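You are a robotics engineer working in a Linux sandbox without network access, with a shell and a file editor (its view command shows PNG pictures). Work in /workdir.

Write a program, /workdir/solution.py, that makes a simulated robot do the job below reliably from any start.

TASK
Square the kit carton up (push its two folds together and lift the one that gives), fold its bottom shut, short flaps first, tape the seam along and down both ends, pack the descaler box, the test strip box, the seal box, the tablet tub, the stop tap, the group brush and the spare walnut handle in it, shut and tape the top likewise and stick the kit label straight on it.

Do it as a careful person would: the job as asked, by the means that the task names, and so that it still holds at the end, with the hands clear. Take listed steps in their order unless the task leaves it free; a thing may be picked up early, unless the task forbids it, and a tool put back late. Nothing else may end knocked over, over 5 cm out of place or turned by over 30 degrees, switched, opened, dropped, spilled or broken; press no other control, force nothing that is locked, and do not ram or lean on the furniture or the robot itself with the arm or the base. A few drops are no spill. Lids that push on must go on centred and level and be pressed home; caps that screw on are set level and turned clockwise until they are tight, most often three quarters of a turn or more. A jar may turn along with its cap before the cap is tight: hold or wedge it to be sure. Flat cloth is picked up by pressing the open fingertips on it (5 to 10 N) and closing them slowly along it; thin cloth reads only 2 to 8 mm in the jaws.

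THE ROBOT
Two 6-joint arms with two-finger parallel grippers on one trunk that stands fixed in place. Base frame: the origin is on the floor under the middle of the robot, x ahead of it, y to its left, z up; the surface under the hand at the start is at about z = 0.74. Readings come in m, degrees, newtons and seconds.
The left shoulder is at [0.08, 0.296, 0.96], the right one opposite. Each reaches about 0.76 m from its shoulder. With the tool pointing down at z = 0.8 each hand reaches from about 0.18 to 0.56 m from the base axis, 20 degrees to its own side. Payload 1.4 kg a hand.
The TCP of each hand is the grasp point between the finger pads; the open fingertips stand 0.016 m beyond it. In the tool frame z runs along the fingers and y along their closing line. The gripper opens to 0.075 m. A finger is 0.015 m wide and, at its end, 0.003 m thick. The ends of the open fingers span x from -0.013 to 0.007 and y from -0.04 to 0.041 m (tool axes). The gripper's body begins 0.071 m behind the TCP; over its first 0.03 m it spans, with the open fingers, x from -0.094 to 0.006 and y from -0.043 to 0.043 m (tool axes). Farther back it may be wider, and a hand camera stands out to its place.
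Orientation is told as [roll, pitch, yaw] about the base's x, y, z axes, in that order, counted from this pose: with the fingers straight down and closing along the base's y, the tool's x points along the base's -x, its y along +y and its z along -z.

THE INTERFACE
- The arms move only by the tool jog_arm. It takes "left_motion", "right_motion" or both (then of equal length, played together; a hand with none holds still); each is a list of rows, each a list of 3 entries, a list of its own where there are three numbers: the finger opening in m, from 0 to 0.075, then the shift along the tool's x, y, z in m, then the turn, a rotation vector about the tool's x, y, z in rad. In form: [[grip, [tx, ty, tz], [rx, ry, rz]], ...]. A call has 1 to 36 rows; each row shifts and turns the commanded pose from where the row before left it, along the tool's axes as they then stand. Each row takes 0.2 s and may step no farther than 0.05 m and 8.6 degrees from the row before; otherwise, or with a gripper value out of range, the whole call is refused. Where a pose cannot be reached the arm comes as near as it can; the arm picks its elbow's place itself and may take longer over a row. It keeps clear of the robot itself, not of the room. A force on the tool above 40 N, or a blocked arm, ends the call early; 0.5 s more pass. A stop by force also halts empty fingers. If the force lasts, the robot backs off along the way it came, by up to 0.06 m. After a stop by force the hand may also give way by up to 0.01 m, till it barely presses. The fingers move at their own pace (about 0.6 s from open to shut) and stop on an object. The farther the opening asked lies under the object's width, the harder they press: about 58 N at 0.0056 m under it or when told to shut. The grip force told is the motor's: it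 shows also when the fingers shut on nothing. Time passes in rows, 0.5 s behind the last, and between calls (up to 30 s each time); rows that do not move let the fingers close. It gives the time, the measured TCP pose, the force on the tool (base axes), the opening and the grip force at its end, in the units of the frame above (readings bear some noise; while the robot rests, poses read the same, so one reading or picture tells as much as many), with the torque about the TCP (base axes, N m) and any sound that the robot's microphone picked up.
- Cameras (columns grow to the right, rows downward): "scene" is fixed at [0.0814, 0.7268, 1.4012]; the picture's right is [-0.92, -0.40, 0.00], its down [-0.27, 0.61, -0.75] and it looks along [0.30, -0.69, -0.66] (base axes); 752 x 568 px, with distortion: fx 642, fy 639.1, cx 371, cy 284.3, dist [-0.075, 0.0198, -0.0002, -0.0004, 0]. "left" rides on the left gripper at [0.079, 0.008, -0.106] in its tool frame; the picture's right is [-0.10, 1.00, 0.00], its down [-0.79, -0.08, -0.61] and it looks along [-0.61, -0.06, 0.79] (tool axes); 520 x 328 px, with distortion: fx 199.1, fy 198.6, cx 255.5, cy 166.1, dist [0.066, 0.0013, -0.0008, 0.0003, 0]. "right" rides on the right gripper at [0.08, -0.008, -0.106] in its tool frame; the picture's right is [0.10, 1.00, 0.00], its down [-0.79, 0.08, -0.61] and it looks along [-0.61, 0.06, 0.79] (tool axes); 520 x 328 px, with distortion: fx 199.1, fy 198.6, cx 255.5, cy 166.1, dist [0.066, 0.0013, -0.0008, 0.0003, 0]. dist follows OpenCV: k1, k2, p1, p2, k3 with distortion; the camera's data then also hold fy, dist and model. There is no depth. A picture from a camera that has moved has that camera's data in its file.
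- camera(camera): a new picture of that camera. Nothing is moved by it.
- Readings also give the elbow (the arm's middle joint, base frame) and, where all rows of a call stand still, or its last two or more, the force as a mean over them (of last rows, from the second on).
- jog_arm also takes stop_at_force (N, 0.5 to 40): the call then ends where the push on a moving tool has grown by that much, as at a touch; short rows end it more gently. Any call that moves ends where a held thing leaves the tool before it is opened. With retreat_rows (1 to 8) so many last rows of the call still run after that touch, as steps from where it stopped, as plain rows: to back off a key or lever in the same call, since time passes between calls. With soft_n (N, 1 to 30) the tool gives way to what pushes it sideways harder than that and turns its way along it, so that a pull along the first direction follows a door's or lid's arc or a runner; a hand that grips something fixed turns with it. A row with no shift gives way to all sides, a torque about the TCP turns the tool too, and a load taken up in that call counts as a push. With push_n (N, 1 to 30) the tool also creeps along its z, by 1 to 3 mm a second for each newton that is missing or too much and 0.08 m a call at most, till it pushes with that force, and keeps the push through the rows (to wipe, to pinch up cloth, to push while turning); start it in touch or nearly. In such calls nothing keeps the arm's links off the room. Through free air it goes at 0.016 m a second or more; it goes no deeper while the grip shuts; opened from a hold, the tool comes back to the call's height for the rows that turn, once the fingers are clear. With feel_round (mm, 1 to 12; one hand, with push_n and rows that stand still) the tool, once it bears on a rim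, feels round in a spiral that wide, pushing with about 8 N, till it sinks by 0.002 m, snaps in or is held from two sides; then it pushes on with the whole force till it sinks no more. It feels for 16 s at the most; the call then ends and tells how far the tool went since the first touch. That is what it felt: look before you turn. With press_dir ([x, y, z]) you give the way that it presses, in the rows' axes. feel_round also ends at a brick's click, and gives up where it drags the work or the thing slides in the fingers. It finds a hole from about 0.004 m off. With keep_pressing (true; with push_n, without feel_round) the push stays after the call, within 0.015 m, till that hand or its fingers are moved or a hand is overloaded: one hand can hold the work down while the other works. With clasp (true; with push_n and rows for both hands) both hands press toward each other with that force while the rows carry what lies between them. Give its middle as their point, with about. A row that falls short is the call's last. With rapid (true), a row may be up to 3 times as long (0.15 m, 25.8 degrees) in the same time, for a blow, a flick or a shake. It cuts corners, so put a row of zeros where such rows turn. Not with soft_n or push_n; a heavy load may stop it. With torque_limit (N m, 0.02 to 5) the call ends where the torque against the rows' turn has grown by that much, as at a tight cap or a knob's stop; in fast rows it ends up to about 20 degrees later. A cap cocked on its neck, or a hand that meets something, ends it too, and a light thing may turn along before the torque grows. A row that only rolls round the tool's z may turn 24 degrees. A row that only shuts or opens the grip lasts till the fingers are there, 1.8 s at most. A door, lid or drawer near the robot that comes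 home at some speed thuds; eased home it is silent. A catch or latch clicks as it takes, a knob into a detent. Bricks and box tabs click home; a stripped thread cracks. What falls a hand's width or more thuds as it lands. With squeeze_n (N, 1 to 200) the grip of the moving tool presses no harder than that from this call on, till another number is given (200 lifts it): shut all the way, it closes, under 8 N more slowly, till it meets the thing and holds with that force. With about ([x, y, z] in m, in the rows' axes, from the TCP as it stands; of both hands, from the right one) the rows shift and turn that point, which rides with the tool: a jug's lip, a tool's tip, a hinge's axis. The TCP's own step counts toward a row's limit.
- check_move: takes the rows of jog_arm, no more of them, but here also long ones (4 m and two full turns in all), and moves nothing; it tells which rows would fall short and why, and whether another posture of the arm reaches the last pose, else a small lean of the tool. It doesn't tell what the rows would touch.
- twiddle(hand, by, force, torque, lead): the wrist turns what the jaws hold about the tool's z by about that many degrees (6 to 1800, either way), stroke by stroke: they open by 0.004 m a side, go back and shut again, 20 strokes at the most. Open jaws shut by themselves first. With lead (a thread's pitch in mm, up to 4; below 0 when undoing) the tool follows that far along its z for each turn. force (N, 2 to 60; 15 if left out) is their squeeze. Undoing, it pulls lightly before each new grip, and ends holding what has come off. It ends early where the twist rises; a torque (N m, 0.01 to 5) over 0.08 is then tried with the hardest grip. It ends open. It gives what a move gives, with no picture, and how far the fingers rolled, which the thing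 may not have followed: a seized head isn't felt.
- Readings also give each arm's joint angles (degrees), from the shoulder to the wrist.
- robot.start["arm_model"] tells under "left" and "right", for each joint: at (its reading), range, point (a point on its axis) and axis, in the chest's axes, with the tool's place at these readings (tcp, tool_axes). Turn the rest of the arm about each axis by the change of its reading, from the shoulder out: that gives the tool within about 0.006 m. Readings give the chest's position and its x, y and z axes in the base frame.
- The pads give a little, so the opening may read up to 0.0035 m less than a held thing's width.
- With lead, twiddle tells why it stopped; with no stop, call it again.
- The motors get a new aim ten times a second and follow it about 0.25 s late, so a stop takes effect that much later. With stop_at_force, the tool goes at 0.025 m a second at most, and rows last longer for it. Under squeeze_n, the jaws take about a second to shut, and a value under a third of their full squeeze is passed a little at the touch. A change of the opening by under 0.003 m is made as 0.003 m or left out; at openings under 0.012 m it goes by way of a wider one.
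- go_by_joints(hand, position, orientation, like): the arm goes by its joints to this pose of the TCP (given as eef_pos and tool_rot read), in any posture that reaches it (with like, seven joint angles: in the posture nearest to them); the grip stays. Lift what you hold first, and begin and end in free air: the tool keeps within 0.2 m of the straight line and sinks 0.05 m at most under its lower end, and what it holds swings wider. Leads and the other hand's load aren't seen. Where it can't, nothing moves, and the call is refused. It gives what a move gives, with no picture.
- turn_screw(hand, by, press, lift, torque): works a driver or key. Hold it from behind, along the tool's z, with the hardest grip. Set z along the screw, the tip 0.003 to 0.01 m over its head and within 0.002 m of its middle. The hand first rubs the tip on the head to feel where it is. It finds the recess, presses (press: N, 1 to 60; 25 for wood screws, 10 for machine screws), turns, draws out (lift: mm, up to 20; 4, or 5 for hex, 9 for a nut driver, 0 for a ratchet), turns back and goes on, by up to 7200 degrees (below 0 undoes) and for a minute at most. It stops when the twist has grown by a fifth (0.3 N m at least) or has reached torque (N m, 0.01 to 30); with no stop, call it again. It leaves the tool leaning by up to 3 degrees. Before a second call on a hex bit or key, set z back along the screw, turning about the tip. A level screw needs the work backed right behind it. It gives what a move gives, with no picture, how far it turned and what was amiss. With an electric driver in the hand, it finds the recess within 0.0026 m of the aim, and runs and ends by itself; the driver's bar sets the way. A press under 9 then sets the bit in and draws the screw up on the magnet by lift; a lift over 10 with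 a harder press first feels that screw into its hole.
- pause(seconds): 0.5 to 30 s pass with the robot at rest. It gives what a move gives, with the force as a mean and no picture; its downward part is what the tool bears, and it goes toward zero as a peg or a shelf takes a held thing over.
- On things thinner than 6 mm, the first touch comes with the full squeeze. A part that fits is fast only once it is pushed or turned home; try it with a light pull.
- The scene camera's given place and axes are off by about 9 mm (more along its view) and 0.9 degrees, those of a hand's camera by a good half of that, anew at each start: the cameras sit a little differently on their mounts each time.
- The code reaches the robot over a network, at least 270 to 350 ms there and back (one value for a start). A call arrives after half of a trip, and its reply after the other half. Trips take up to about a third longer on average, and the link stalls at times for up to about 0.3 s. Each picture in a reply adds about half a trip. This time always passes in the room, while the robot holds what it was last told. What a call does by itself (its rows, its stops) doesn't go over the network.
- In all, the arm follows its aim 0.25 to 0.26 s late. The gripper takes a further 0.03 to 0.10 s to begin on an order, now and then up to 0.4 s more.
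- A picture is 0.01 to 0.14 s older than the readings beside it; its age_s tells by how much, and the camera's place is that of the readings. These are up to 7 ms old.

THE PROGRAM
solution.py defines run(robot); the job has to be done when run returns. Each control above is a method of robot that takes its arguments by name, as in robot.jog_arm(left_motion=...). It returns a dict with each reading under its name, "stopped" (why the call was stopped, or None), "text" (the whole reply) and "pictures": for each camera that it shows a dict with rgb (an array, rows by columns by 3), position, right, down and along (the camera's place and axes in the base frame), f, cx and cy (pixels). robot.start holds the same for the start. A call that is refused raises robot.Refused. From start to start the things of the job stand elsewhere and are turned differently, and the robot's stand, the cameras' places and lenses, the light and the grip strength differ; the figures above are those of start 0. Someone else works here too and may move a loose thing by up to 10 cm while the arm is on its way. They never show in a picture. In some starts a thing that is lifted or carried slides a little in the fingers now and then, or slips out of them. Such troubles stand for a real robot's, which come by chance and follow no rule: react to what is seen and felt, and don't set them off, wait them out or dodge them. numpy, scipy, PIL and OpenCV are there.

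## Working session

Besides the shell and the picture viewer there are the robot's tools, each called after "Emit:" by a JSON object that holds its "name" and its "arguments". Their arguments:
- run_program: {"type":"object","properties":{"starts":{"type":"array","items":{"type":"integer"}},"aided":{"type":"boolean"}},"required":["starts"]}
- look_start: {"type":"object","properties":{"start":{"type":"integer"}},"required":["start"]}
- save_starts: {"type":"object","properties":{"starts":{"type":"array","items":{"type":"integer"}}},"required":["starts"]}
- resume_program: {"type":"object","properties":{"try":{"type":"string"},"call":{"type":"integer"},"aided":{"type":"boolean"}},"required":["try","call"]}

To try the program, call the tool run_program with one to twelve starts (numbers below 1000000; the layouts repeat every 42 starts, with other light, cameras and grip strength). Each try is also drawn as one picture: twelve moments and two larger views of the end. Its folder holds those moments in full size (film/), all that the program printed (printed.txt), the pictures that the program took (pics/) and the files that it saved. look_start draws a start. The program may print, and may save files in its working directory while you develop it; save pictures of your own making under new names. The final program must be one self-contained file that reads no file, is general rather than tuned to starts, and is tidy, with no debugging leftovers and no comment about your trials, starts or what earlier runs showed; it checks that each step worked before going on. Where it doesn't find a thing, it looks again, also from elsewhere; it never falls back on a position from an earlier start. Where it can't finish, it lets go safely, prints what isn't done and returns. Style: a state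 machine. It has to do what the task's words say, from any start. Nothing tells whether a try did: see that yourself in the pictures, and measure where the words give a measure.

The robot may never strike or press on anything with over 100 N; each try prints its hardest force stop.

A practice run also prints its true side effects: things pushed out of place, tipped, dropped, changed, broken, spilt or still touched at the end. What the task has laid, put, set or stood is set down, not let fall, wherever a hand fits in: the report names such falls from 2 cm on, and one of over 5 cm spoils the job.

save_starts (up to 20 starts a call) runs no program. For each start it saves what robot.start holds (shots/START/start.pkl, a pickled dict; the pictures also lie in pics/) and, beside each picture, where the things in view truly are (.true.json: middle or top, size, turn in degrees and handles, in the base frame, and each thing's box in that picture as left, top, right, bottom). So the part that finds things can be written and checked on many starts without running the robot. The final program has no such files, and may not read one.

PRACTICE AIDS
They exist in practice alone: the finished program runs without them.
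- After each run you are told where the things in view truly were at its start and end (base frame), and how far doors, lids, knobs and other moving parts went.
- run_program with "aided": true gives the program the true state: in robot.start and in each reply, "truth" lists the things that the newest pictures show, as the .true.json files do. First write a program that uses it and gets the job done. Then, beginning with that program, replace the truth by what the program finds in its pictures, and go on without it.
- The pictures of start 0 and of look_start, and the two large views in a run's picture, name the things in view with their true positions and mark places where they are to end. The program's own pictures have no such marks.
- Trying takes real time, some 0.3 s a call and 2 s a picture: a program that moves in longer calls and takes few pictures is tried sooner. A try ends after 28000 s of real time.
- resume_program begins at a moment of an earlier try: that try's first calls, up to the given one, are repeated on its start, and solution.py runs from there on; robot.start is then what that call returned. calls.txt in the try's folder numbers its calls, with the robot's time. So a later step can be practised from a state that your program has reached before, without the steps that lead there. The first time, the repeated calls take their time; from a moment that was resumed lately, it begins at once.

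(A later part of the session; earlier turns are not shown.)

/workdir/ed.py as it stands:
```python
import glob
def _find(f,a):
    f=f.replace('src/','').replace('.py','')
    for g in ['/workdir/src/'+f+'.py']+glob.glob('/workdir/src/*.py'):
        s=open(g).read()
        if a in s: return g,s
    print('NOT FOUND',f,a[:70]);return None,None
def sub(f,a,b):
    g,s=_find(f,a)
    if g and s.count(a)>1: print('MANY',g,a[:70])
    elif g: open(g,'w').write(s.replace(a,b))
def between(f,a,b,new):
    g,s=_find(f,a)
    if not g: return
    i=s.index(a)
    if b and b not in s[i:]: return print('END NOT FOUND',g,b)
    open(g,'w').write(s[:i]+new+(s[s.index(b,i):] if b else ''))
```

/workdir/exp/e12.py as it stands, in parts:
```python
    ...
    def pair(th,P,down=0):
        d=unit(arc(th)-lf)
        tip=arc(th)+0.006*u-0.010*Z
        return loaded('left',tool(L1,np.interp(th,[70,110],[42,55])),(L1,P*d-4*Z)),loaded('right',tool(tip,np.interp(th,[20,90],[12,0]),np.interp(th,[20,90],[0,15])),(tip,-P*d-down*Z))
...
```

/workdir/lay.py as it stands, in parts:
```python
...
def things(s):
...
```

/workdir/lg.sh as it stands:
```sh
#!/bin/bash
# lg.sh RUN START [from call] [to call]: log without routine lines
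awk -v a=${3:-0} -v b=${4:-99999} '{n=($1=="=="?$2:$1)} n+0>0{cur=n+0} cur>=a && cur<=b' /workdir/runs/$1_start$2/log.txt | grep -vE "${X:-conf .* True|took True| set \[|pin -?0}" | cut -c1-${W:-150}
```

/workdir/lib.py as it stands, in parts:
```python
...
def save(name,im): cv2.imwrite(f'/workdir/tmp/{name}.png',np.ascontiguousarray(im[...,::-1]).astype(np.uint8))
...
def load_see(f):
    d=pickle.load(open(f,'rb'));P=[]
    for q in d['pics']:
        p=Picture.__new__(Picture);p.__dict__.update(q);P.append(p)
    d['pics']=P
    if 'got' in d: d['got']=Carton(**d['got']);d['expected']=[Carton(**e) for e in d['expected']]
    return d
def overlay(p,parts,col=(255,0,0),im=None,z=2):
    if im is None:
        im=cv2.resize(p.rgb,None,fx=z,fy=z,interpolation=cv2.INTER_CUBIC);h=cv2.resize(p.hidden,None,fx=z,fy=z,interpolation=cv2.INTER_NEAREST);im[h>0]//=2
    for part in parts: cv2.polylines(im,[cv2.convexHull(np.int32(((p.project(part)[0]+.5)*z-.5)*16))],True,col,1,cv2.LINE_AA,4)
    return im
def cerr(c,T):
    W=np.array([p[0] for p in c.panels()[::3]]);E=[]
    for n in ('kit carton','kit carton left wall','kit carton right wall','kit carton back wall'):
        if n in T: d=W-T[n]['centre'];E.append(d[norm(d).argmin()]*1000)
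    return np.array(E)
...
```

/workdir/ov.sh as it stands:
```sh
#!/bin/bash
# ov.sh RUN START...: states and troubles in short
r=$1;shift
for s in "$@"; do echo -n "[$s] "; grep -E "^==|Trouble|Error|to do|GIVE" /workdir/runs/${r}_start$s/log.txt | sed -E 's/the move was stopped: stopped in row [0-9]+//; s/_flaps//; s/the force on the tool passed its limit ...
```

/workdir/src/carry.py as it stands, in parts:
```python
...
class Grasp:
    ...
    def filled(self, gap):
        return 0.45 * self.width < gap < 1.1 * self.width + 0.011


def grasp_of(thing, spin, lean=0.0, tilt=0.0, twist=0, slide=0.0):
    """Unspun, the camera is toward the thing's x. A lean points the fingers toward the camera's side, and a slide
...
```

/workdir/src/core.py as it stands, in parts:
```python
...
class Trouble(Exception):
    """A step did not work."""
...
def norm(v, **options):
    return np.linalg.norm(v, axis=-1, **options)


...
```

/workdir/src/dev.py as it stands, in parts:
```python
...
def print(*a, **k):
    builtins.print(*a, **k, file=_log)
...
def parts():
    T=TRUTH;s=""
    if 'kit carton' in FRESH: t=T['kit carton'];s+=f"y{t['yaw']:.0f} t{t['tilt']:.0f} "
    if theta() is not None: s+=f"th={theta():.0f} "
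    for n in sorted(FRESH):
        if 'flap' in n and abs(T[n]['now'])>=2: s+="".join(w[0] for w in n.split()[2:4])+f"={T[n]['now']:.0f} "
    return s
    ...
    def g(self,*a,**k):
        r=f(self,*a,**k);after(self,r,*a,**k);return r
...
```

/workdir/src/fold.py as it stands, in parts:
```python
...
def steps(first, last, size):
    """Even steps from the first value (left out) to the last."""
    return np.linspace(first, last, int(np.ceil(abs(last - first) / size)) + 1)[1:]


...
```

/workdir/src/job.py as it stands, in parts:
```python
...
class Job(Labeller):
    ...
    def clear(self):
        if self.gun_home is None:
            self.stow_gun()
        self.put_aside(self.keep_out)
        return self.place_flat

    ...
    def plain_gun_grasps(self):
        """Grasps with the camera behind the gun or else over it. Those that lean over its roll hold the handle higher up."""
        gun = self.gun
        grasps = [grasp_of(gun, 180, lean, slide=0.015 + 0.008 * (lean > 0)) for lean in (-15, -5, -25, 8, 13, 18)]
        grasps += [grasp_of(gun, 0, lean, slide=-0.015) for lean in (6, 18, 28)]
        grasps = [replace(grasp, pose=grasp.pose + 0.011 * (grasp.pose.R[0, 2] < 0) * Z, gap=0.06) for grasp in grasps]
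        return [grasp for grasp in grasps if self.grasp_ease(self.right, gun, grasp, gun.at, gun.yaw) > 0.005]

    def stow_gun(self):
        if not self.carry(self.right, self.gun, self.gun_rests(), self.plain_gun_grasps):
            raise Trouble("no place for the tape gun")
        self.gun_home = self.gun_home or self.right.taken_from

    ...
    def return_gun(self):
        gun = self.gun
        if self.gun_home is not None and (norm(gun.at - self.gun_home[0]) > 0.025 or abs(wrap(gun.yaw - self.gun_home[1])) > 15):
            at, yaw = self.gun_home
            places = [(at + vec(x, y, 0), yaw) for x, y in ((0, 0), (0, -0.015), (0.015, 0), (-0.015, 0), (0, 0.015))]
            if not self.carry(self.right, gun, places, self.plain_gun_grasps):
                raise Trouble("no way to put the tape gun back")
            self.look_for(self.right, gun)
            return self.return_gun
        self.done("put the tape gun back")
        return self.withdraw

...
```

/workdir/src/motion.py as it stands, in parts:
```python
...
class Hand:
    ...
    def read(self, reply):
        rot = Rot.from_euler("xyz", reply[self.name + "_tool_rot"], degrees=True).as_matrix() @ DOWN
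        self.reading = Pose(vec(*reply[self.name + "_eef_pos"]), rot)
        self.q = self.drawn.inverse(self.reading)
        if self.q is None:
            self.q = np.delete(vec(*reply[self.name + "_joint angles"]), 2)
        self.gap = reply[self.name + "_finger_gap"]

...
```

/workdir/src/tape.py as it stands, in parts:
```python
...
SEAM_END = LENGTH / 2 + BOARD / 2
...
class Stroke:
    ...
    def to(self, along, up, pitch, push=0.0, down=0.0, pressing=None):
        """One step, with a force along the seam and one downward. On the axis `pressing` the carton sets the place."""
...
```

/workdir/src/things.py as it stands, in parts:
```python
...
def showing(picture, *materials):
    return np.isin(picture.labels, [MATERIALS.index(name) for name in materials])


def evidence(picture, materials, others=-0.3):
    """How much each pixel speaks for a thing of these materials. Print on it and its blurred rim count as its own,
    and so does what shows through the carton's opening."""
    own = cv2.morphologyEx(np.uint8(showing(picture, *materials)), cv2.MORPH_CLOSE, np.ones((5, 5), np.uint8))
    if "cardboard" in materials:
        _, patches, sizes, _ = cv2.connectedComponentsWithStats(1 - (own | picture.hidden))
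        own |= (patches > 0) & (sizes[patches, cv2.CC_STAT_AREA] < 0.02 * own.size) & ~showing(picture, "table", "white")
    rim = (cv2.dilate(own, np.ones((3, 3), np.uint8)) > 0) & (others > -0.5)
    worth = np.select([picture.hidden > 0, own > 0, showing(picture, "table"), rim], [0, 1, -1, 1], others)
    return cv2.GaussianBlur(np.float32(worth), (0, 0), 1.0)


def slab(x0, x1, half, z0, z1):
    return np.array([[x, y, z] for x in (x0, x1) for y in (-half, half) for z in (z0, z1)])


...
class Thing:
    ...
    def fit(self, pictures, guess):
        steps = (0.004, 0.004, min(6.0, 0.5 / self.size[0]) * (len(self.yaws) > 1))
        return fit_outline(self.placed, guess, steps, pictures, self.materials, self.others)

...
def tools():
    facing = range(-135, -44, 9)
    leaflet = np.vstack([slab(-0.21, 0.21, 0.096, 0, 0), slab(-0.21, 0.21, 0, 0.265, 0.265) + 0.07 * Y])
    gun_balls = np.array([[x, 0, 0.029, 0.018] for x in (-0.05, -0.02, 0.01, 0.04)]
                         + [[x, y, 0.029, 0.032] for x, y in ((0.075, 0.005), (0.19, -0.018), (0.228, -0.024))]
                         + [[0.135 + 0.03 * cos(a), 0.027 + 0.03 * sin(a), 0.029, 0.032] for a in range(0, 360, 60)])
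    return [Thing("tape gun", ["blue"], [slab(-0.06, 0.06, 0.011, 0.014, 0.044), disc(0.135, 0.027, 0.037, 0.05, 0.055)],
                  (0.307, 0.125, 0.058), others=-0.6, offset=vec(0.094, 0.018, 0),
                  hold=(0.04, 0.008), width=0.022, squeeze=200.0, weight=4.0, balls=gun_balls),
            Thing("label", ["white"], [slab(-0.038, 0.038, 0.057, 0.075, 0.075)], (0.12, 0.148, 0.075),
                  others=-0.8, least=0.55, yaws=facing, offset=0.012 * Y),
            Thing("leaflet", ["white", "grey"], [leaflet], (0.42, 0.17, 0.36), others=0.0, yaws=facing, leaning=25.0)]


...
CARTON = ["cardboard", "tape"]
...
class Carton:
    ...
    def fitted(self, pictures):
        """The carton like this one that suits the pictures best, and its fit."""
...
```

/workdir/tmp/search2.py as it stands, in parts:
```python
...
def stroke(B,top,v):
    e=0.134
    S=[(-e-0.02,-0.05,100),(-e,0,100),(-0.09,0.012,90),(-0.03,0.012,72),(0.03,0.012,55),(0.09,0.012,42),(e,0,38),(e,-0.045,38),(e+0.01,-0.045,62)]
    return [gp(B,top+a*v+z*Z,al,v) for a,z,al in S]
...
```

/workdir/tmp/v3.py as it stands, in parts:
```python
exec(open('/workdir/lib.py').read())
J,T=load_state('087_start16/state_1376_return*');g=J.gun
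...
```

View /workdir/tmp/e.png

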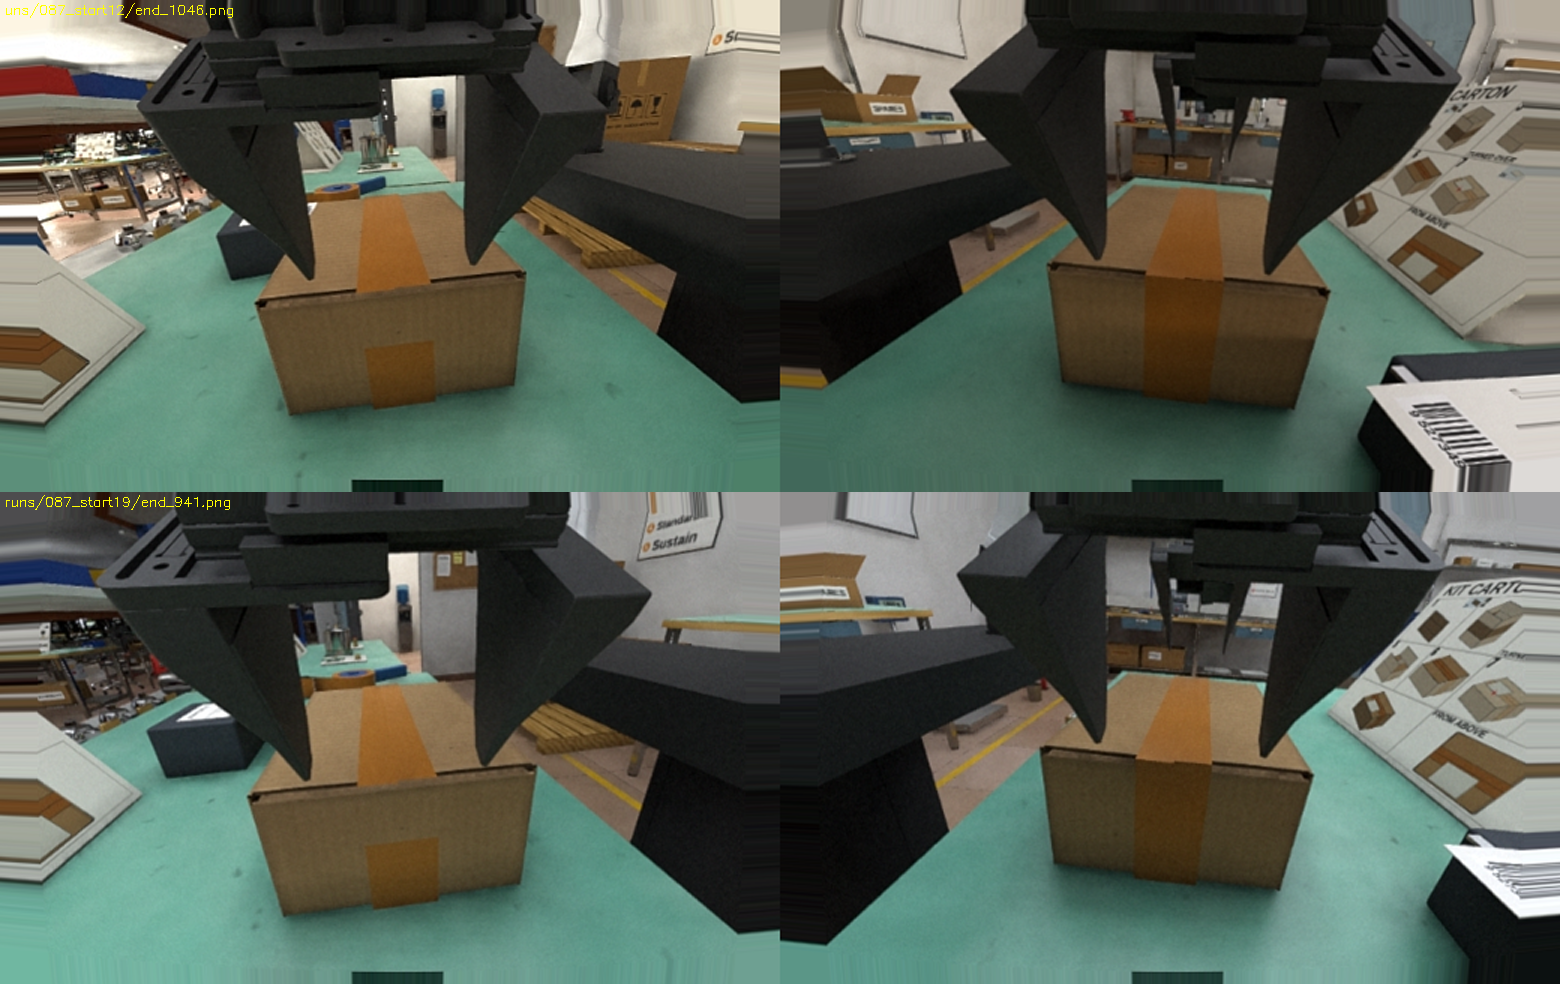

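```bash
cd /workdir && awk '$1>=930 && $1<=985' runs/087_start12/stroke.txt | head -36; echo; awk '$1>=800 && $1<=880' runs/087_start19/stroke.txt | head -28; W=1500 ./ov.sh 087 12 19 13
```

```text
932 [-158 -55] a106 H0 V0 at -162 -3 -49 true -158 -4 -59 g22 C -1 1 -1 
933 [-158 -55] a106 H0 V0 at -161 -3 -50 true -157 -5 -59 g22 C -1 1 -1 
934 [-138 -55] a106 H0 V0 at -142 -1 -56 true -140 -3 -67 g22 C -1 1 -1 
935 [-134 -55] a106 H3 V0 at -142 -1 -57 true -138 -3 -66 g22 C -1 1 -1 rip
937 [-134 -55] a106 H7 V0 at -142 -1 -55 true -137 -1 -65 g22 C -1 1 -1 rip
938 [-142 -49] a106 H7 V0 at -143 1 -54 true -139 1 -64 g22 C -1 1 -1 
939 [-142 -43] a106 H7 V0 at -143 3 -50 true -139 4 -60 g22 C -1 1 -1 
940 [-142 -37] a106 H7 V0 at -143 3 -42 true -139 3 -53 g22 C -1 1 -1 snap, rip
941 [-142 -31] a106 H7 V0 at -143 2 -33 true -138 1 -44 g22 C -1 1 -1 
942 [-142 -25] a106 H7 V0 at -143 2 -26 true -137 2 -36 g22 C -1 1 -1 rip
943 [-142 -18] a106 H5 V0 at -143 1 -15 true -139 3 -26 g22 C -1 1 -1 
944 [-142 -12] a106 H3 V0 at -141 2 -13 true -137 2 -24 g22 C -1 1 -1 
945 [-142 -6] a106 H2 V0 at -141 2 -7 true -138 1 -17 g22 C -1 1 -1 
946 [-142 -0] a106 H2 V0 at -142 -2 1 true -137 -2 -10 g22 C -1 1 -1 
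947 [-142 6] a106 H2 V0 at -141 -1 7 true -139 -3 -5 g22 C -1 1 -1 
948 [-142 12] a106 H2 V0 at -134 1 16 true -130 2 5 g22 C -1 1 -1 
950 [-126 8] a102 H1 V1 at -132 -5 17 true -130 -5 6 g22 C -1 1 -1 
951 [-116 8] a102 H1 V1 at -130 -4 18 true -130 -6 6 g22 C -1 1 -1 
952 [-116 8] a102 H1 V1 at -130 -4 18 true -129 -5 6 g22 C -1 1 -1 
953 [-116 8] a102 H1 V1 at -128 -3 19 true -131 -5 7 g22 C -1 1 -1 
954 [-116 8] a102 H1 V1 at -124 -2 23 true -126 -5 10 g22 C -1 1 -1 rip
955 [-116 8] a102 H1 V1 at -88 -2 23 true -84 -3 12 g22 C -1 1 -1 rip
956 [-116 8] a99 H2 V4 at -80 6 23 true -75 4 11 g22 C -1 1 -1 
957 [-116 8] a99 H2 V8 at -86 7 22 true -75 6 12 g22 C -1 1 -1 
958 [-110 8] a97 H2 V9 at -87 6 21 true -74 6 12 g22 C -1 1 -1 
959 [-100 8] a94 H2 V10 at -85 4 21 true -76 5 11 g22 C -1 1 -1 
962 [-82 21] a87 H2 V7 at -80 1 23 true -73 3 10 g22 C -1 1 -1 
963 [-65 23] a81 H2 V7 at -75 -3 24 true -71 -4 11 g22 C -1 1 -1 
964 [-47 24] a76 H2 V7 at -61 -5 25 true -57 -5 11 g22 C -1 1 -1 rip
965 [-29 25] a70 H2 V7 at -36 -3 26 true -35 -3 10 g22 C -1 1 -1 rip
966 [-11 26] a65 H2 V7 at -15 -3 26 true -15 -3 11 g22 C -1 1 -1 rip
967 [6 26] a60 H2 V7 at 3 -1 26 true 3 -1 10 g22 C -1 1 -1 rip
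968 [24 26] a54 H2 V7 at 22 -0 26 true 18 1 11 g22 C -1 1 -1 rip
969 [42 26] a49 H2 V7 at 40 -1 26 true 35 -2 10 g22 C -1 1 -1 
970 [60 26] a43 H2 V7 at 59 -1 25 true 52 -1 11 g22 C -1 1 -1 rip
971 [77 25] a38 H2 V7 at 78 -1 24 true 70 -0 11 g22 C -1 1 -1 rip

837 [-158 -55] a106 H0 V0 at -161 0 -55 true -159 6 -58 g22 C 1 3 -1 
838 [-158 -55] a106 H0 V0 at -159 0 -56 true -158 7 -59 g22 C 1 3 -1 
839 [-138 -55] a106 H0 V0 at -137 0 -56 true -138 7 -61 g22 C 1 3 -1 
840 [-134 -55] a106 H3 V0 at -137 -0 -53 true -135 8 -57 g22 C 1 3 -1 rip
842 [-134 -55] a106 H7 V0 at -138 -2 -53 true -135 8 -57 g22 C 1 3 -1 
843 [-138 -49] a106 H7 V0 at -138 -0 -51 true -135 8 -53 g22 C 1 3 -1 
844 [-138 -43] a106 H7 V0 at -138 0 -46 true -136 8 -50 g22 C 1 3 -1 snap, rip
845 [-138 -37] a106 H7 V0 at -138 -0 -40 true -135 8 -45 g22 C 1 3 -1 
846 [-138 -31] a106 H7 V0 at -138 0 -32 true -135 8 -37 g22 C 1 3 -1 rip
847 [-138 -25] a106 H7 V0 at -139 0 -25 true -136 8 -30 g22 C 1 3 -1 
848 [-138 -18] a106 H5 V0 at -137 1 -18 true -136 8 -23 g22 C 1 3 -1 
849 [-138 -12] a106 H3 V0 at -136 1 -12 true -136 8 -17 g22 C 1 3 -1 
850 [-138 -6] a106 H2 V0 at -136 2 -3 true -135 9 -8 g22 C 1 3 -1 
851 [-138 -0] a106 H2 V0 at -136 2 -2 true -135 9 -6 g22 C 1 3 -1 
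852 [-138 6] a106 H2 V0 at -129 1 10 true -128 6 4 g22 C 1 3 -1 
854 [-122 8] a102 H1 V1 at -127 -2 10 true -129 4 5 g22 C 1 3 -1 rip
855 [-112 8] a102 H1 V1 at -126 -3 11 true -130 4 4 g22 C 1 3 -1 
856 [-112 8] a102 H1 V1 at -124 -3 14 true -126 5 9 g22 C 1 3 -1 
857 [-112 8] a102 H1 V1 at -96 -6 16 true -96 1 11 g22 C 1 3 -1 
858 [-112 8] a99 H2 V4 at -85 3 16 true -81 9 11 g22 C 1 3 -1 rip
859 [-112 8] a99 H2 V8 at -85 7 15 true -79 11 10 g22 C 1 3 -1 
860 [-106 8] a97 H2 V9 at -86 6 15 true -79 13 11 g22 C 1 3 -1 
861 [-96 8] a94 H2 V10 at -85 4 15 true -79 13 11 g22 C 1 3 -1 
864 [-79 15] a87 H2 V7 at -81 -1 16 true -75 7 11 g22 C 1 3 -1 rip
865 [-61 16] a81 H2 V7 at -75 -4 17 true -71 3 10 g22 C 1 3 -1 
866 [-44 17] a76 H2 V7 at -57 -5 17 true -55 2 11 g22 C 1 3 -1 rip
867 [-26 17] a70 H2 V7 at -33 -4 18 true -31 4 11 g22 C 1 3 -1 rip
868 [-9 18] a65 H2 V7 at -14 -3 19 true -15 4 11 g22 C 1 3 -1 rip
[12]  101:clear <(left hand): the held thing left the tool> 242:recover 255:clear <(left hand): the held thing left the tool> 269:recover 281:clear 299:place_flatx2 327:loosen 354:square 369:place_flat 375:stand_up 383:place_flat 389:fold_short 411:crease_short 432:bend_long 469:press_long 491:check 497:take_gun 509:tape_seam 573:lay_gun 580:check 586:face_cartonx2 602:check_tape 609:turn_overx3 638:packx6 <(left hand): the held thing left the tool> 751:recover 763:packx4 810:fold_short 833:crease_short 853:bend_long 889:press_long 909:check 915:take_gun 928:tape_seam 1000:lay_gun <(right hand): the held thing left the tool> 1002:recover 1015:check 1021:face_cartonx2 1039:check_tape 1065:take_gun 1076:tape_seam 1140:lay_gun 1149:check 1155:face_cartonx2 1174:check_tape 1181:take_label 1196:stick_label 1208:rub_label 1231:return_gunx2 1253:withdraw <to do []>
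[19]  103:clear 216:place_flatx2 235:loosen 261:square 274:place_flat 280:stand_up 287:place_flat 293:fold_short 315:crease_short 333:bend_long 369:press_long 389:check 395:take_gun 405:tape_seam 470:lay_gun 479:check 485:face_cartonx3 512:check_tape 519:turn_overx3 545:packx9 716:fold_short 738:crease_short 758:bend_long 795:press_long 816:check 822:take_gun 832:tape_seam 902:lay_gun 909:check 915:face_cartonx2 934:check_tape 960:take_gun 971:tape_seam 1035:lay_gun 1045:check 1051:face_cartonx2 1070:check_tape 1077:take_label 1092:stick_label 1104:rub_label 1127:return_gunx2 1148:withdraw <to do []>
[13]  101:clear 207:place_flatx2 231:loosen 258:square 271:place_flat 277:stand_up 284:place_flat 290:fold_short 312:crease_short 331:bend_long 369:press_long 392:check 398:take_gun 409:tape_seam 474:lay_gun 481:check 487:face_cartonx2 502:check_tape 509:turn_overx5 572:pack <(left hand): the held thing left the tool> 585:recover 597:packx9 <(left hand): the held thing left the tool> 777:recover 789:pack <(left hand): the held thing left the tool> 805:recover 817:packx4 <the stop tap could not be picked up> 955:recover 963:packx7 1058:fold_short 1082:crease_short 1103:bend_long 1139:press_long 1162:check 1168:take_gun 1182:tape_seam 1250:lay_gun 1258:check 1264:face_cartonx2 1285:check_tape 1292:take_label 1312:stick_label 1324:rub_label 1348:return_gunx2 1384:withdraw <to do []>
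```

```bash
cd /workdir && awk '$1>=972 && $1<=1000' runs/087_start12/stroke.txt | cut -d' ' -f1-15,20- ; echo; awk '$1>=875 && $1<=902' runs/087_start19/stroke.txt | cut -d' ' -f1-15,20-; echo;  awk '$1>=1010 && $1<=1035' runs/087_start19/stroke.txt | cut -d' ' -f1-15,20-
```

```text
972 [95 24] a34 H2 V7 at 94 -0 23 true 84 -2 10 g22 rip
973 [101 23] a34 H2 V7 at 101 -0 23 true 91 0 10 g22 
974 [107 23] a34 H2 V7 at 105 -1 23 true 97 -2 10 g22 
976 [107 23] a32 H2 V1 at 111 0 20 true 99 -2 11 g22 
977 [111 23] a32 H2 V1 at 110 0 20 true 100 -1 10 g22 
978 [114 23] a32 H2 V1 at 115 -1 20 true 105 -2 10 g22 
979 [118 23] a32 H2 V1 at 118 -1 20 true 109 -2 10 g22 
980 [122 23] a32 H2 V1 at 122 1 20 true 113 -1 10 g22 
981 [126 23] a32 H2 V1 at 126 -0 21 true 117 -2 10 g22 
982 [129 23] a32 H2 V1 at 130 0 19 true 119 -1 10 g22 
983 [133 23] a32 H2 V1 at 134 2 16 true 126 -1 5 g22 
984 [136 4] a32 H0 V1 at 133 -6 15 true 124 -6 6 g22 rip
985 [133 4] a32 H0 V1 at 137 -4 12 true 129 -6 3 g22 
986 [137 4] a32 H-3 V1 at 135 3 13 true 124 4 6 g22 
987 [135 4] a32 H-7 V1 at 83 38 14 true 66 47 9 g22 
988 [83 -4] a32 H-7 V2 at 23 19 12 true 8 28 11 g22 snap
989 [83 -12] a32 H-7 V2 at 17 7 12 true 0 16 11 g22 rip
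990 [83 -19] a32 H-7 V2 at 14 -1 11 true -3 8 10 g22 rip
991 [83 -27] a32 H-7 V2 at 12 -3 10 true -4 6 9 g22 
992 [83 -35] a32 H-7 V2 at 12 -4 10 true -5 6 10 g22 
993 [83 -35] a41 H-6 V0 at 10 -13 12 true -10 -5 11 g22 
994 [85 -35] a49 H-6 V0 at 8 -18 14 true -11 -11 12 g22 
995 [88 -35] a56 H-6 V0 at 6 -19 16 true -13 -12 12 g22 
996 [91 -35] a63 H-6 V0 at 6 -18 17 true -13 -14 12 g22 
997 [94 -35] a70 H-6 V0 at 3 -15 19 true -14 -13 14 g22 
999 [123 -35] a70 H0 V0 at 94 -36 24 true 84 -40 15 g22 snap

875 [101 18] a34 H2 V7 at 100 0 18 true 95 5 10 g22 
876 [107 18] a34 H2 V7 at 108 -0 17 true 102 5 10 g22 rip
878 [107 17] a32 H2 V1 at 109 -1 15 true 103 2 11 g22 
879 [111 17] a32 H2 V1 at 111 -1 15 true 104 4 10 g22 
880 [114 17] a32 H2 V1 at 115 0 15 true 108 5 10 g22 
881 [118 17] a32 H2 V1 at 117 0 15 true 111 4 11 g22 
882 [122 17] a32 H2 V1 at 122 1 15 true 115 6 10 g22 
883 [126 17] a32 H2 V1 at 126 -0 14 true 121 6 9 g22 
884 [129 17] a32 H2 V1 at 131 1 13 true 126 5 6 g22 
885 [133 17] a32 H2 V1 at 136 2 8 true 131 8 3 g22 
886 [138 -2] a32 H0 V1 at 134 -6 8 true 130 -1 4 g22 
887 [134 -2] a32 H0 V1 at 135 -6 8 true 131 -3 4 g22 
888 [135 -2] a32 H-3 V1 at 132 2 9 true 127 10 5 g22 
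889 [132 -2] a32 H-7 V1 at 79 42 9 true 67 56 10 g22 
890 [79 -10] a32 H-7 V2 at 19 20 9 true 10 34 9 g22 snap
891 [79 -18] a32 H-7 V2 at 13 5 8 true 3 20 10 g22 
892 [79 -25] a32 H-7 V2 at 11 -1 7 true 0 14 12 g22 rip
893 [79 -33] a32 H-7 V2 at 10 -3 7 true -0 13 10 g22 
894 [79 -41] a32 H-7 V2 at 9 -4 6 true -2 12 10 g22 
895 [79 -41] a41 H-6 V0 at 7 -16 6 true -6 -0 11 g22 
896 [81 -41] a49 H-6 V0 at 5 -18 9 true -9 -5 12 g22 
897 [85 -41] a56 H-6 V0 at 4 -17 10 true -10 -5 12 g22 
898 [88 -41] a63 H-6 V0 at 1 -17 12 true -11 -7 12 g22 
899 [90 -41] a70 H-6 V0 at -1 -17 13 true -15 -7 13 g22 
901 [119 -41] a70 H0 V0 at 86 -34 17 true 78 -30 14 g22 rip

1010 [95 17] a34 H2 V7 at 96 -1 17 true 93 1 11 g22 rip
1011 [101 17] a34 H2 V7 at 101 -1 17 true 98 2 10 g22 
1012 [107 17] a34 H2 V7 at 106 -0 17 true 103 3 10 g22 rip
1014 [107 17] a32 H2 V1 at 105 2 14 true 101 5 11 g22 
1015 [111 17] a32 H2 V1 at 110 1 14 true 106 3 10 g22 
1016 [114 17] a32 H2 V1 at 115 -1 14 true 109 1 11 g22 
1017 [118 17] a32 H2 V1 at 118 -0 14 true 114 2 11 g22 
1018 [122 17] a32 H2 V1 at 122 0 14 true 117 3 11 g22 
1019 [126 17] a32 H2 V1 at 128 1 12 true 124 4 7 g22 
1020 [129 17] a32 H2 V1 at 130 1 11 true 125 3 8 g22 
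1021 [133 17] a32 H2 V1 at 133 2 10 true 128 5 5 g22 
1022 [135 -3] a32 H0 V1 at 131 -8 8 true 129 -6 5 g22 
1023 [131 -3] a32 H0 V1 at 139 -3 -3 true 137 -0 -7 g22 
1024 [139 -3] a32 H-3 V1 at 139 12 -15 true 135 17 -18 g22 
1025 [139 -3] a32 H-7 V1 at 139 9 -10 true 136 15 -14 g22 rip
1026 [139 -10] a32 H-7 V2 at 140 4 -15 true 136 12 -19 g22 
1027 [139 -18] a32 H-7 V2 at 140 1 -20 true 137 8 -25 g22 rip
1028 [139 -26] a32 H-7 V2 at 140 0 -26 true 137 8 -32 g22 
1029 [139 -34] a32 H-7 V2 at 140 -1 -33 true 135 6 -36 g22 
1030 [139 -42] a32 H-7 V2 at 140 -1 -42 true 135 6 -45 g22 rip
1031 [139 -42] a41 H-6 V0 at 140 -2 -35 true 136 5 -39 g22 rip
1032 [142 -42] a49 H-6 V0 at 140 -2 -34 true 136 4 -38 g22 snap, rip
1034 [179 -42] a49 H0 V0 at 182 -2 -40 true 178 1 -46 g22 snap
```

```bash
cd /workdir && python3 - <<'E'
from ed import *
between('tape','''        for along in steps(0.103, SEAM_END + 0.03, 0.004):''','''        for up in steps(top - r - 0.008''','''        top = min(top, stroke.to(0.105, top, 32, 1.5, 1, 2)[2] + 0.001)
        for along in steps(0.105, SEAM_END + 0.03, 0.004):
            wall, _, height = stroke.to(along, top, 32, 1.5, 1, 2)
            if height < top - 0.005:
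                break
        for _ in range(8):
            wall, _, height = stroke.to(wall + 0.003, min(height - 0.009, top - r), 32, 1, 1)
            if height < top - r - 0.001:
                break
        for push in (0, -3, -7):
            wall = stroke.to(wall, top - r - 0.008, 32, push, 1, 0)[0]
''')
E
W=170 X="pin -?0" ./lg.sh 087 13 760 1060 | grep -v '^!!' | cut -c1-120 | head -90
```

```text
762 inside tablet tub ('2 -45 61', -73, 0) 
== 762 1382s pack
762 take stop tap l at[0.46 0.56] el48 w22 lean1 tilt0
765 conf stop tap True q0.72 v1.0 1,-2,2
775 1403s shut | l [0.455 0.559 0.762] off[0 0 1] 0d g24  y-88 t90 th=89 rb=90 
Trouble in pack: the move was stopped: stopped in row 3 (left hand): the held thing left the tool; the commanded pose is
== 777 1407s recover
783 spot stop tap True q0.71 v1.0 1,-2,-1
789 SEE q0.91 n3 392 -2 y-88 s90 f0/0 err [0 1 1] max 2 y-88 t90 th=89 lb=90 rb=90 
== 789 1424s pack
789 take stop tap l at[0.46 0.56] el45 w22 lean1 tilt0
793 conf stop tap True q0.73 v1.0 0,-1,-1
802 1448s shut | l [0.458 0.559 0.759] off[ 1  0 -2] 0d g24  y-88 t90 th=89 rb=90 
804 took True l z[-0.  0. -1.] tw0 gap24
Trouble in pack: the move was stopped: stopped in row 15 (left hand): the held thing left the tool; the commanded pose i
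== 805 1456s recover
811 spot stop tap True q0.59 v1.1 -5,0,-8 TILT90
817 SEE q0.92 n3 392 -2 y-87 s90 f0/0 err [0 1 1] max 2 y-88 t90 th=89 lb=90 rb=90 
== 817 1470s pack
817 take stop tap l at[0.59 0.13] el65 w52 lean-28 tilt0
821 conf stop tap False q0.39 v1.0 -5,0,-8 TILT90
825 spot stop tap True q0.37 v1.0 -6,3,-2 TILT90
833 1498s shut | l [0.591 0.13  0.76 ] off[-1  0 -1] 0d g52 thud y-88 t90 th=89 fb=90 rb=90 
835 took True l z[-0.  -0.5 -0.9] tw0 gap52
840 set [0.32 0.56] -1,-7,-2 TILT90 
== 840 1511s pack
840 take stop tap l at[0.32 0.56] el98 w22 lean1 tilt0
843 conf stop tap True q0.65 v1.0 1,4,0 TILT90
847 1524s shut | l [0.32  0.569 0.759] off[-2 -2 -2] 1d g36  y-88 t90 th=89 rb=90 
854 spot stop tap True q0.75 v1.0 0,5,-2 TILT90
854 took False l z[ 0.  0. -1.] tw0 gap75
== 854 1531s pack
854 take stop tap l at[0.32 0.57] el100 w22 lean-4 tilt0
857 conf stop tap True q0.66 v1.0 1,4,-2 TILT90
861 1543s shut | l [0.324 0.572 0.76 ] off[ 1 -1 -1] 0d g36  y-88 t90 th=89 rb=90 
868 spot stop tap True q0.66 v1.0 0,5,1 TILT90
868 took False l z[ 0.1 -0.  -1. ] tw0 gap75
== 868 1550s pack
868 take stop tap l at[0.32 0.58] el77 w22 lean15 tilt0
871 conf stop tap True q0.59 v1.0 -1,3,-0 TILT90
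875 1560s shut | l [0.321 0.575 0.761] off[ 0 -1  0] 0d g36  y-88 t90 th=89 rb=90 
882 spot stop tap True q0.67 v1.0 0,5,-0 TILT90
882 took False l z[ 0.3  0.  -1. ] tw0 gap75
882 take stop tap l at[0.32 0.58] el105 w22 lean0 tilt0
885 conf stop tap False q0.65 v1.0 0,5,-0 TILT90
889 spot stop tap True q0.68 v1.0 2,3,1 TILT90
893 1594s shut | l [0.323 0.577 0.759] off[-1 -1 -2] 1d g37  y-88 t90 th=89 rb=90 
900 spot stop tap True q0.66 v1.0 -2,-0,-24 TILT90
900 took False l z[ 0.  0. -1.] tw-39 gap75
900 take stop tap l at[0.33 0.57] el106 w22 lean-28 tilt0
903 conf stop tap False q0.57 v1.0 -2,-0,-24 TILT90
907 spot stop tap True q0.70 v1.0 -3,1,-24 TILT90
914 1633s shut | l [0.333 0.574 0.763] off[2 1 2] 1d g36  y-88 t90 th=89 rb=90 
921 spot stop tap True q0.66 v1.0 -3,-1,-10 TILT90
921 took False l z[-0.5  0.  -0.9] tw0 gap75
921 take stop tap l at[0.33 0.57] el99 w22 lean0 tilt0
924 conf stop tap True q0.62 v1.0 -1,1,-20 TILT90
930 1658s shut | l [0.331 0.575 0.765] off[-1  0  4] 0d g36  y-88 t90 th=89 rb=90 
937 spot stop tap True q0.67 v1.0 -4,1,-22 TILT90
937 took False l z[ 0.  0. -1.] tw39 gap75
937 take stop tap l at[0.33 0.58] el108 w22 lean-28 tilt0
940 conf stop tap False q0.60 v1.0 -4,1,-22 TILT90
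944 spot stop tap True q0.65 v1.0 -3,1,-21 TILT90
948 1691s shut | l [0.33  0.575 0.76 ] off[0 0 0] 0d g36  y-88 t90 th=89 rb=90 
955 spot stop tap True q0.67 v1.0 -3,1,-12 TILT90
955 took False l z[-0.5  0.  -0.9] tw0 gap75
Trouble in pack: the stop tap could not be picked up
== 955 1701s recover
963 SEE q0.91 n3 392 -3 y-87 s90 f0/0 err [0 0 1] max 2 y-88 t90 th=89 lb=90 rb=90 
== 963 1713s pack
963 take stop tap l at[0.33 0.57] el108 w22 lean-4 tilt0
967 conf stop tap True q0.53 v1.0 4,3,-2 TILT90
972 1731s shut | l [0.332 0.572 0.759] off[-3 -3 -2] 1d g36  y-88 t90 th=89 rb=90 
979 spot stop tap True q0.70 v1.0 -4,1,-11 TILT90
979 took False l z[-0.1  0.  -1. ] tw0 gap75
== 979 1739s pack
979 take stop tap l at[0.33 0.57] el108 w22 lean-4 tilt0
982 conf stop tap True q0.51 v1.0 4,2,-0 TILT90
985 1750s shut | l [0.334 0.574 0.767] off[-2 -1  6] 1d g35  y-88 t90 th=89 rb=90 
992 spot stop tap True q0.70 v1.0 -4,0,-8 TILT90
992 took False l z[-0.1  0.  -1. ] tw0 gap75
== 992 1759s pack
992 take stop tap l at[0.33 0.57] el106 w22 lean-4 tilt0
995 conf stop tap True q0.56 v1.0 4,2,0 TILT90
998 1770s shut | l [0.341 0.576 0.769] off[-1  1  8] 1d g34  y-88 t90 th=89 rb=90 
1005 spot stop tap True q0.66 v1.0 -4,1,-9 TILT90
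1005 took False l z[ 0.1 -0.  -1. ] tw0 gap75
== 1005 1778s pack
1005 take stop tap l at[0.34 0.58] el88 w52 lean0 tilt0
1008 conf stop tap True q0.66 v1.0 -3,-0,-4 TILT90
```

```bash
cd /workdir && python3 - <<'E'
from ed import *
sub('carry','0.45 * self.width < gap < 1.1 * self.width + 0.011','0.45 * self.width < gap < max(self.width + 0.012, 0.041)')
between('job','''        grasps = [grasp_of(gun, 180, lean''','''        grasps = [replace(grasp, pose''','''        ways = [(180, lean, 0.015 + 0.008 * (lean > 0)) for lean in (-15, -5, -25, 8, 13, 18)] + [(0, lean, -0.015) for lean in (6, 18, 28, -10, -25)]
        grasps = [grasp_of(gun, spin, lean, tilt, slide=slide) for tilt in (0, -14, 14) for spin, lean, slide in ways]
''')
sub('job','''                raise Trouble("no way to put the tape gun back")
''','''                self.stow_gun()
''')
sub('things','~showing(picture, "table", "white")','~showing(picture, "table", "white", "grey")')
E
cat > tmp/v4.py <<'E'
exec(open('/workdir/lib.py').read())
import inspect
src=open('/workdir/src/things.py').read();i=src.index('def evidence');j=src.index('def slab')
new=evidence;exec(src[i:j].replace('"white", "grey"','"white"'));old=evidence
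for f in sorted(sum((glob.glob('runs/087_start%s/see_*.pkl'%s) for s in sys.argv[1:]),[]),key=lambda f:(f.split('/')[1],int(f.split('_')[-1][:-4]))):
    d=load_see(f);o=[]
    for evidence in (old,new):
        fits=[g.fitted(d['pics']) for g in d['expected']];c,fit=max(fits,key=lambda pair: pair[1].support * (1.012 if pair is fits[0] else 1.0))
        o.append((fit.agreement,c.folds[0],c.folds[2],norm(cerr(c,d['truth'])).max() if len(cerr(c,d['truth'])) else -1))
    if abs(o[0][0]-o[1][0])>.015 or abs(o[0][1]-o[1][1])+abs(o[0][2]-o[1][2])>6 or abs(o[0][3]-o[1][3])>2: print(f[9:],np.round(o,2).tolist(),flush=True)
E
(python3 tmp/v4.py 16 19 > tmp/o1.txt & python3 tmp/v4.py 12 13 > tmp/o2.txt; wait; cat tmp/o1.txt tmp/o2.txt)
```

```text
start16/see_596.pkl [[0.9, 90.0, 2.0, 4.01], [0.93, 90.0, 90.0, 5.56]]
start16/see_691.pkl [[0.89, 90.0, 2.0, 4.94], [0.93, 90.0, 90.0, 4.01]]
start16/see_782.pkl [[0.89, 90.0, 2.0, 4.01], [0.93, 90.0, 90.0, 3.55]]
start16/see_881.pkl [[0.97, 0.0, 0.0, 5.79], [0.97, 0.0, 0.0, 8.01]]
start19/see_395.pkl [[0.91, 47.0, -4.2, 5.75], [0.93, 47.0, 47.0, 5.75]]
start13/see_290.pkl [[0.93, 0.0, 0.0, 7.18], [0.93, 0.0, 0.0, 9.45]]
start13/see_306.pkl [[0.92, 0.0, 0.0, 16.8], [0.91, 0.0, 0.0, 12.63]]
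start13/see_318.pkl [[0.9, 0.0, 0.0, 20.14], [0.93, 0.0, 0.0, 7.02]]
start13/see_337.pkl [[0.91, 7.5, -3.8, 13.81], [0.9, 5.1, -2.5, 6.99]]
start13/see_356.pkl [[0.92, 6.3, 17.7, 22.53], [0.92, 6.3, 18.9, 18.88]]
start13/see_522.pkl [[0.87, 0.0, 0.0, 76.23], [0.92, 0.0, 0.0, 7.72]]
start13/see_556.pkl [[0.9, 0.0, 0.0, 20.05], [0.9, 0.0, 0.0, 17.11]]
```

```bash
cd /workdir && cat > tmp/v2.py <<'E'
exec(open('/workdir/lib.py').read())
rows=[]
for f in sys.argv[1:]:
    d=load_see('runs/'+f+'.pkl');P=d['pics'][-3:]
    fits=[g.fitted(P) for g in d['expected']];c,fit=max(fits,key=lambda pair: pair[1].support * (1.012 if pair is fits[0] else 1.0))
    print(f,c.values,fit.agreement,cerr(c,d['truth']).round().tolist())
    ims=[]
    for p in P:
        a=overlay(p,c.parts(),z=1);e=evidence(p,CARTON,-.6);b=np.uint8(np.dstack([np.clip(-e,0,1),np.clip(e,0,1),0*e])*255)
        if p.name=='scene': a,b=[cv2.resize(x,(434,328),interpolation=cv2.INTER_NEAREST) for x in (a,b)]
        ims.append(np.vstack([a[:250],b[:250]]) if 0 else np.vstack([a,cv2.resize(b,None,fx=1,fy=.5)]))
    rows.append(np.hstack(ims))
save('e',np.vstack(rows))
E
python3 tmp/v2.py 087_start13/see_356 087_start13/see_556
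```

```text
087_start13/see_356 [  0.38    0.041 -36.53   90.      6.3    18.9  ] 0.9216018070238102 [[-11.0, 2.0, 1.0], [-16.0, 3.0, 1.0], [-17.0, 8.0, 1.0]]
087_start13/see_556 [  0.393   0.    -93.75   90.      0.      0.   ] 0.8979887432392801 [[-10.0, -3.0, 1.0], [-4.0, -1.0, 1.0], [-17.0, -2.0, 0.0]]
```

View /workdir/tmp/e.png

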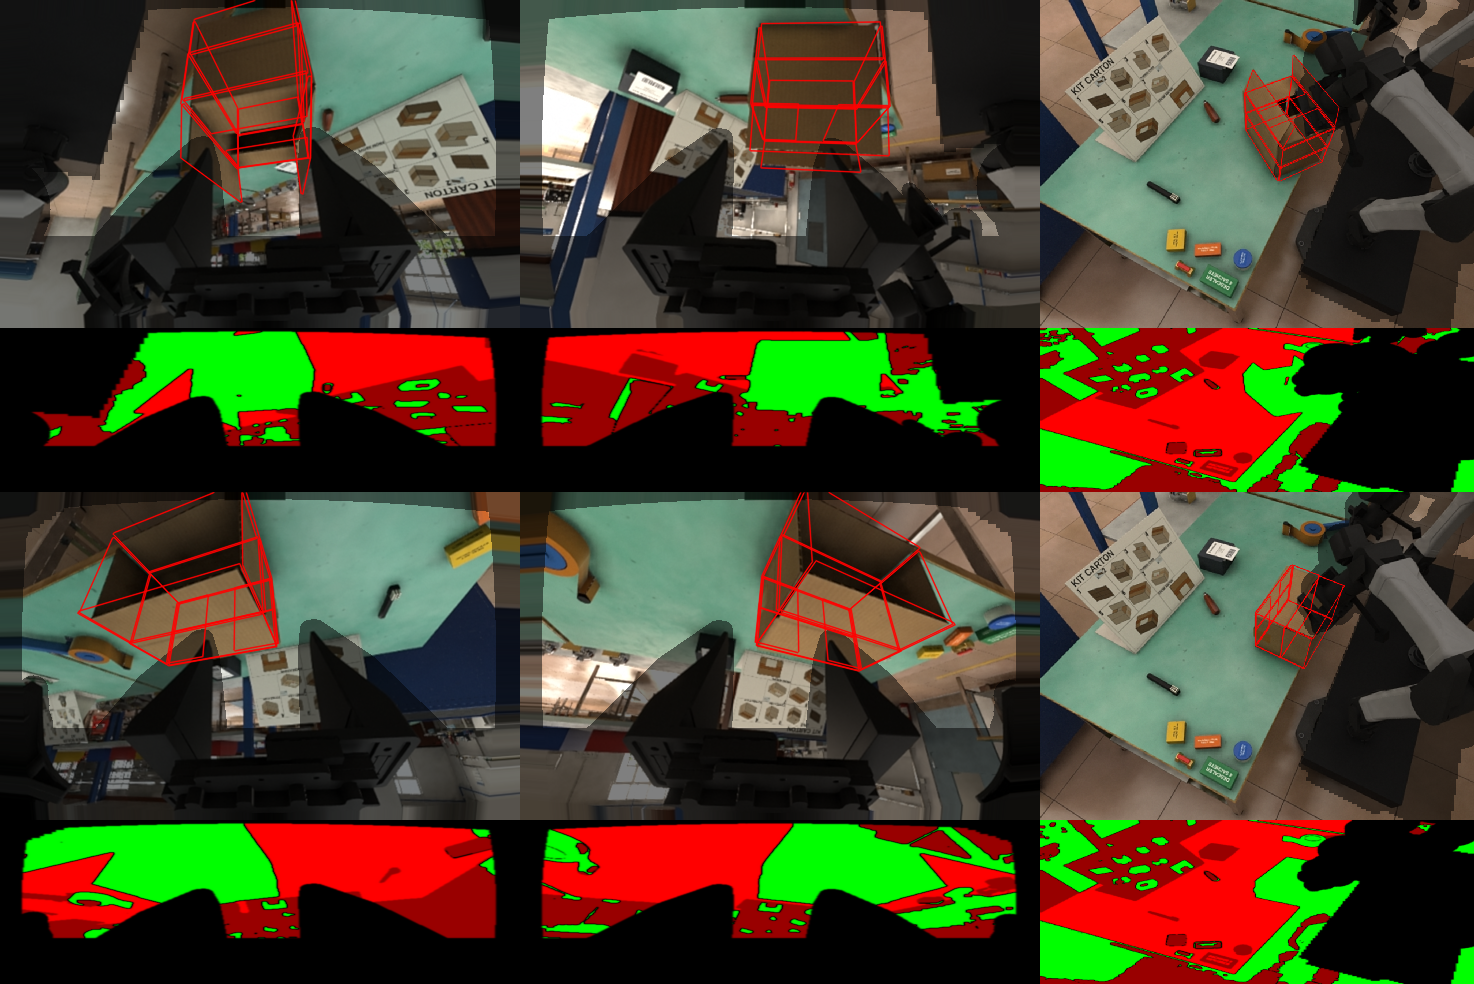

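```bash
cd /workdir && sed -n 1,85p src/camera.py; grep -h "^edges" runs/087_start13/log.txt | cut -c1-150; ls -d runs/08[3-7]_start* | tr '\n' ' '; ls runs/08[357]_start*/see_*.pkl | wc -l
```

```text
# ---------------------------------------------------------------- cameras and their calibration

HAND_CAMERA = vec(0.08, 0, -0.106)
FINGER_HULL = ((0.017, (-0.013, 0.008), (-0.001, 0.005)), (-0.03, (-0.04, 0.012), (-0.001, 0.02)),
               (-0.075, (-0.09, 0.012), (-0.012, 0.028)))


class Picture:
    """A picture with the lens's distortion taken out. Its camera's place and axes are those told
    until a calibration sets them."""

    def __init__(self, shot, hand=None):
        self.focus, self.centre = vec(shot["f"], shot.get("fy", shot["f"])), vec(shot["cx"], shot["cy"])
        K = np.array([[self.focus[0], 0, self.centre[0]], [0, self.focus[1], self.centre[1]], [0, 0, 1]])
        rgb = np.asarray(shot["rgb"], np.uint8)
        maps = cv2.initUndistortRectifyMap(K, vec(*shot.get("dist", [0] * 5)), None, K, rgb.shape[1::-1], cv2.CV_32FC1)
        self.rgb = cv2.remap(rgb, *maps, cv2.INTER_CUBIC, borderMode=cv2.BORDER_REPLICATE)
        self.hidden = 1 - cv2.remap(np.ones(rgb.shape[:2], np.uint8), *maps, cv2.INTER_NEAREST)
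        self.place = vec(*shot["position"])
        self.axes = Rot.from_matrix(np.column_stack([shot["right"], shot["down"], shot["along"]])).as_matrix()
        self.name, self.mount = "scene", (self.place, self.axes)
        self.labels = None
        if hand is not None:
            p, R = hand.reading.p, hand.reading.R
            self.name, self.q = hand.name, hand.q - GIVE * hand.torque
            self.mount = R.T @ (self.place - p), R.T @ self.axes
            self.hidden[int(0.72 * len(rgb)):] = 1
            for side in (-1, 1):
                finger = [[x, side * (hand.gap / 2 + y), z] for z, xs, ys in FINGER_HULL for x in xs for y in ys]
                outline = cv2.convexHull(self.project(p + np.array(finger) @ R.T)[0].astype(np.int32))
                cv2.fillConvexPoly(self.hidden, outline, 1)
                cv2.polylines(self.hidden, [outline], True, 1, 14)

    def project(self, points):
        """Pixels and depths of points."""
        local = (points - self.place) @ self.axes
        return local[..., :2] / np.maximum(local[..., 2:], 0.01) * self.focus + self.centre, local[..., 2]

    def hide(self, middles, radii):
        """Marks what these balls may cover."""
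        pixels, depths = self.project(middles)
        for pixel, depth, radius, distance in zip(pixels, depths, radii, norm(middles - self.place)):
            if depth > 0.3 * distance:
                size = 1.25 * radius * self.focus[0] * distance / depth ** 2
                cv2.circle(self.hidden, pixel.astype(int).tolist(), int(size) + 2, 1, -1)

    def hide_stand(self):
        """Marks what the robot's own stand covers."""
        pixels = np.dstack(np.meshgrid(*(np.arange(1.5, size, 4) for size in self.rgb.shape[1::-1])))
        rays = np.dstack([(pixels - self.centre) / self.focus, np.ones(pixels.shape[:2])]) @ self.axes.T
        covered = np.any([blocked(self.place, rays, grown(part, 0.006)) for part in STAND[:2]], 0)
        self.hidden |= cv2.resize(np.uint8(covered), self.rgb.shape[1::-1], interpolation=cv2.INTER_NEAREST)

    def sample(self, image, points):
        """An image of this picture's size at a grid of points; 0 outside of it."""
        pixels, depths = self.project(points)
        pixels[depths < 0.03] = -9
        return cv2.remap(image, pixels.astype(np.float32), None, cv2.INTER_LINEAR)

    def features(self):
        """Rays to the picture's features, in the camera's axes, and their looks."""
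        grey = cv2.cvtColor(self.rgb, cv2.COLOR_RGB2GRAY)
        points, looks = cv2.SIFT_create(1200, contrastThreshold=0.015).detectAndCompute(grey, 1 - self.hidden)
        if len(points) < 2:
            return np.zeros((2, 3)), np.zeros((2, 128), np.float32)
        flat = (np.array([point.pt for point in points]) - 0.25 - self.centre) / self.focus
        return unit(np.c_[flat, np.ones(len(flat))]), np.sqrt(looks / looks.sum(1)[:, None])


def match_features(pictures):
    """For the features that two pictures share: both pictures' numbers and both rays."""
    features = [picture.features() for picture in pictures]
    found = []
    for a, (rays_a, looks_a) in enumerate(features):
        for b, (rays_b, looks_b) in enumerate(features[:a]):
            if norm(pictures[a].place - pictures[b].place) < 0.03:
                continue
            likeness = looks_a @ looks_b.T
            i, j = np.arange(len(likeness)), likeness.argmax(1)
            best, mutual = likeness[i, j], likeness.argmax(0)[j] == i
            likeness[i, j] = -1
            good = mutual & (1 - best < 0.64 * (1 - likeness.max(1))) & (norm(rays_a - rays_b[j]) > 0.015)
            if good.sum() >= 6:
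                found.append((np.full(good.sum(), a), np.full(good.sum(), b), rays_a[good], rays_b[j[good]]))
    if not found:
edges (array([ 0.28 , -0.705]), array([0.96 , 0.585])) bench [  0.45   0.   -93.  ] [  0.417   0.035 -61.89    1.      0.      0.   ] ? ['0,1,1', '-9,
runs/083_start0 runs/083_start1 runs/083_start16 runs/083_start2 runs/083_start3 runs/083_start6 runs/083_start8 runs/083_start9 runs/084_start2 runs/085_start10 runs/085_start11 runs/085_start12 runs/085_start13 runs/085_start16 runs/085_start4 runs/085_start44 runs/085_start45 runs/085_start48 runs/085_start5 runs/085_start7 runs/085_start8 runs/086_start7 runs/087_start12 runs/087_start13 runs/087_start16 runs/087_start19 runs/087_start46 runs/087_start48 698
```

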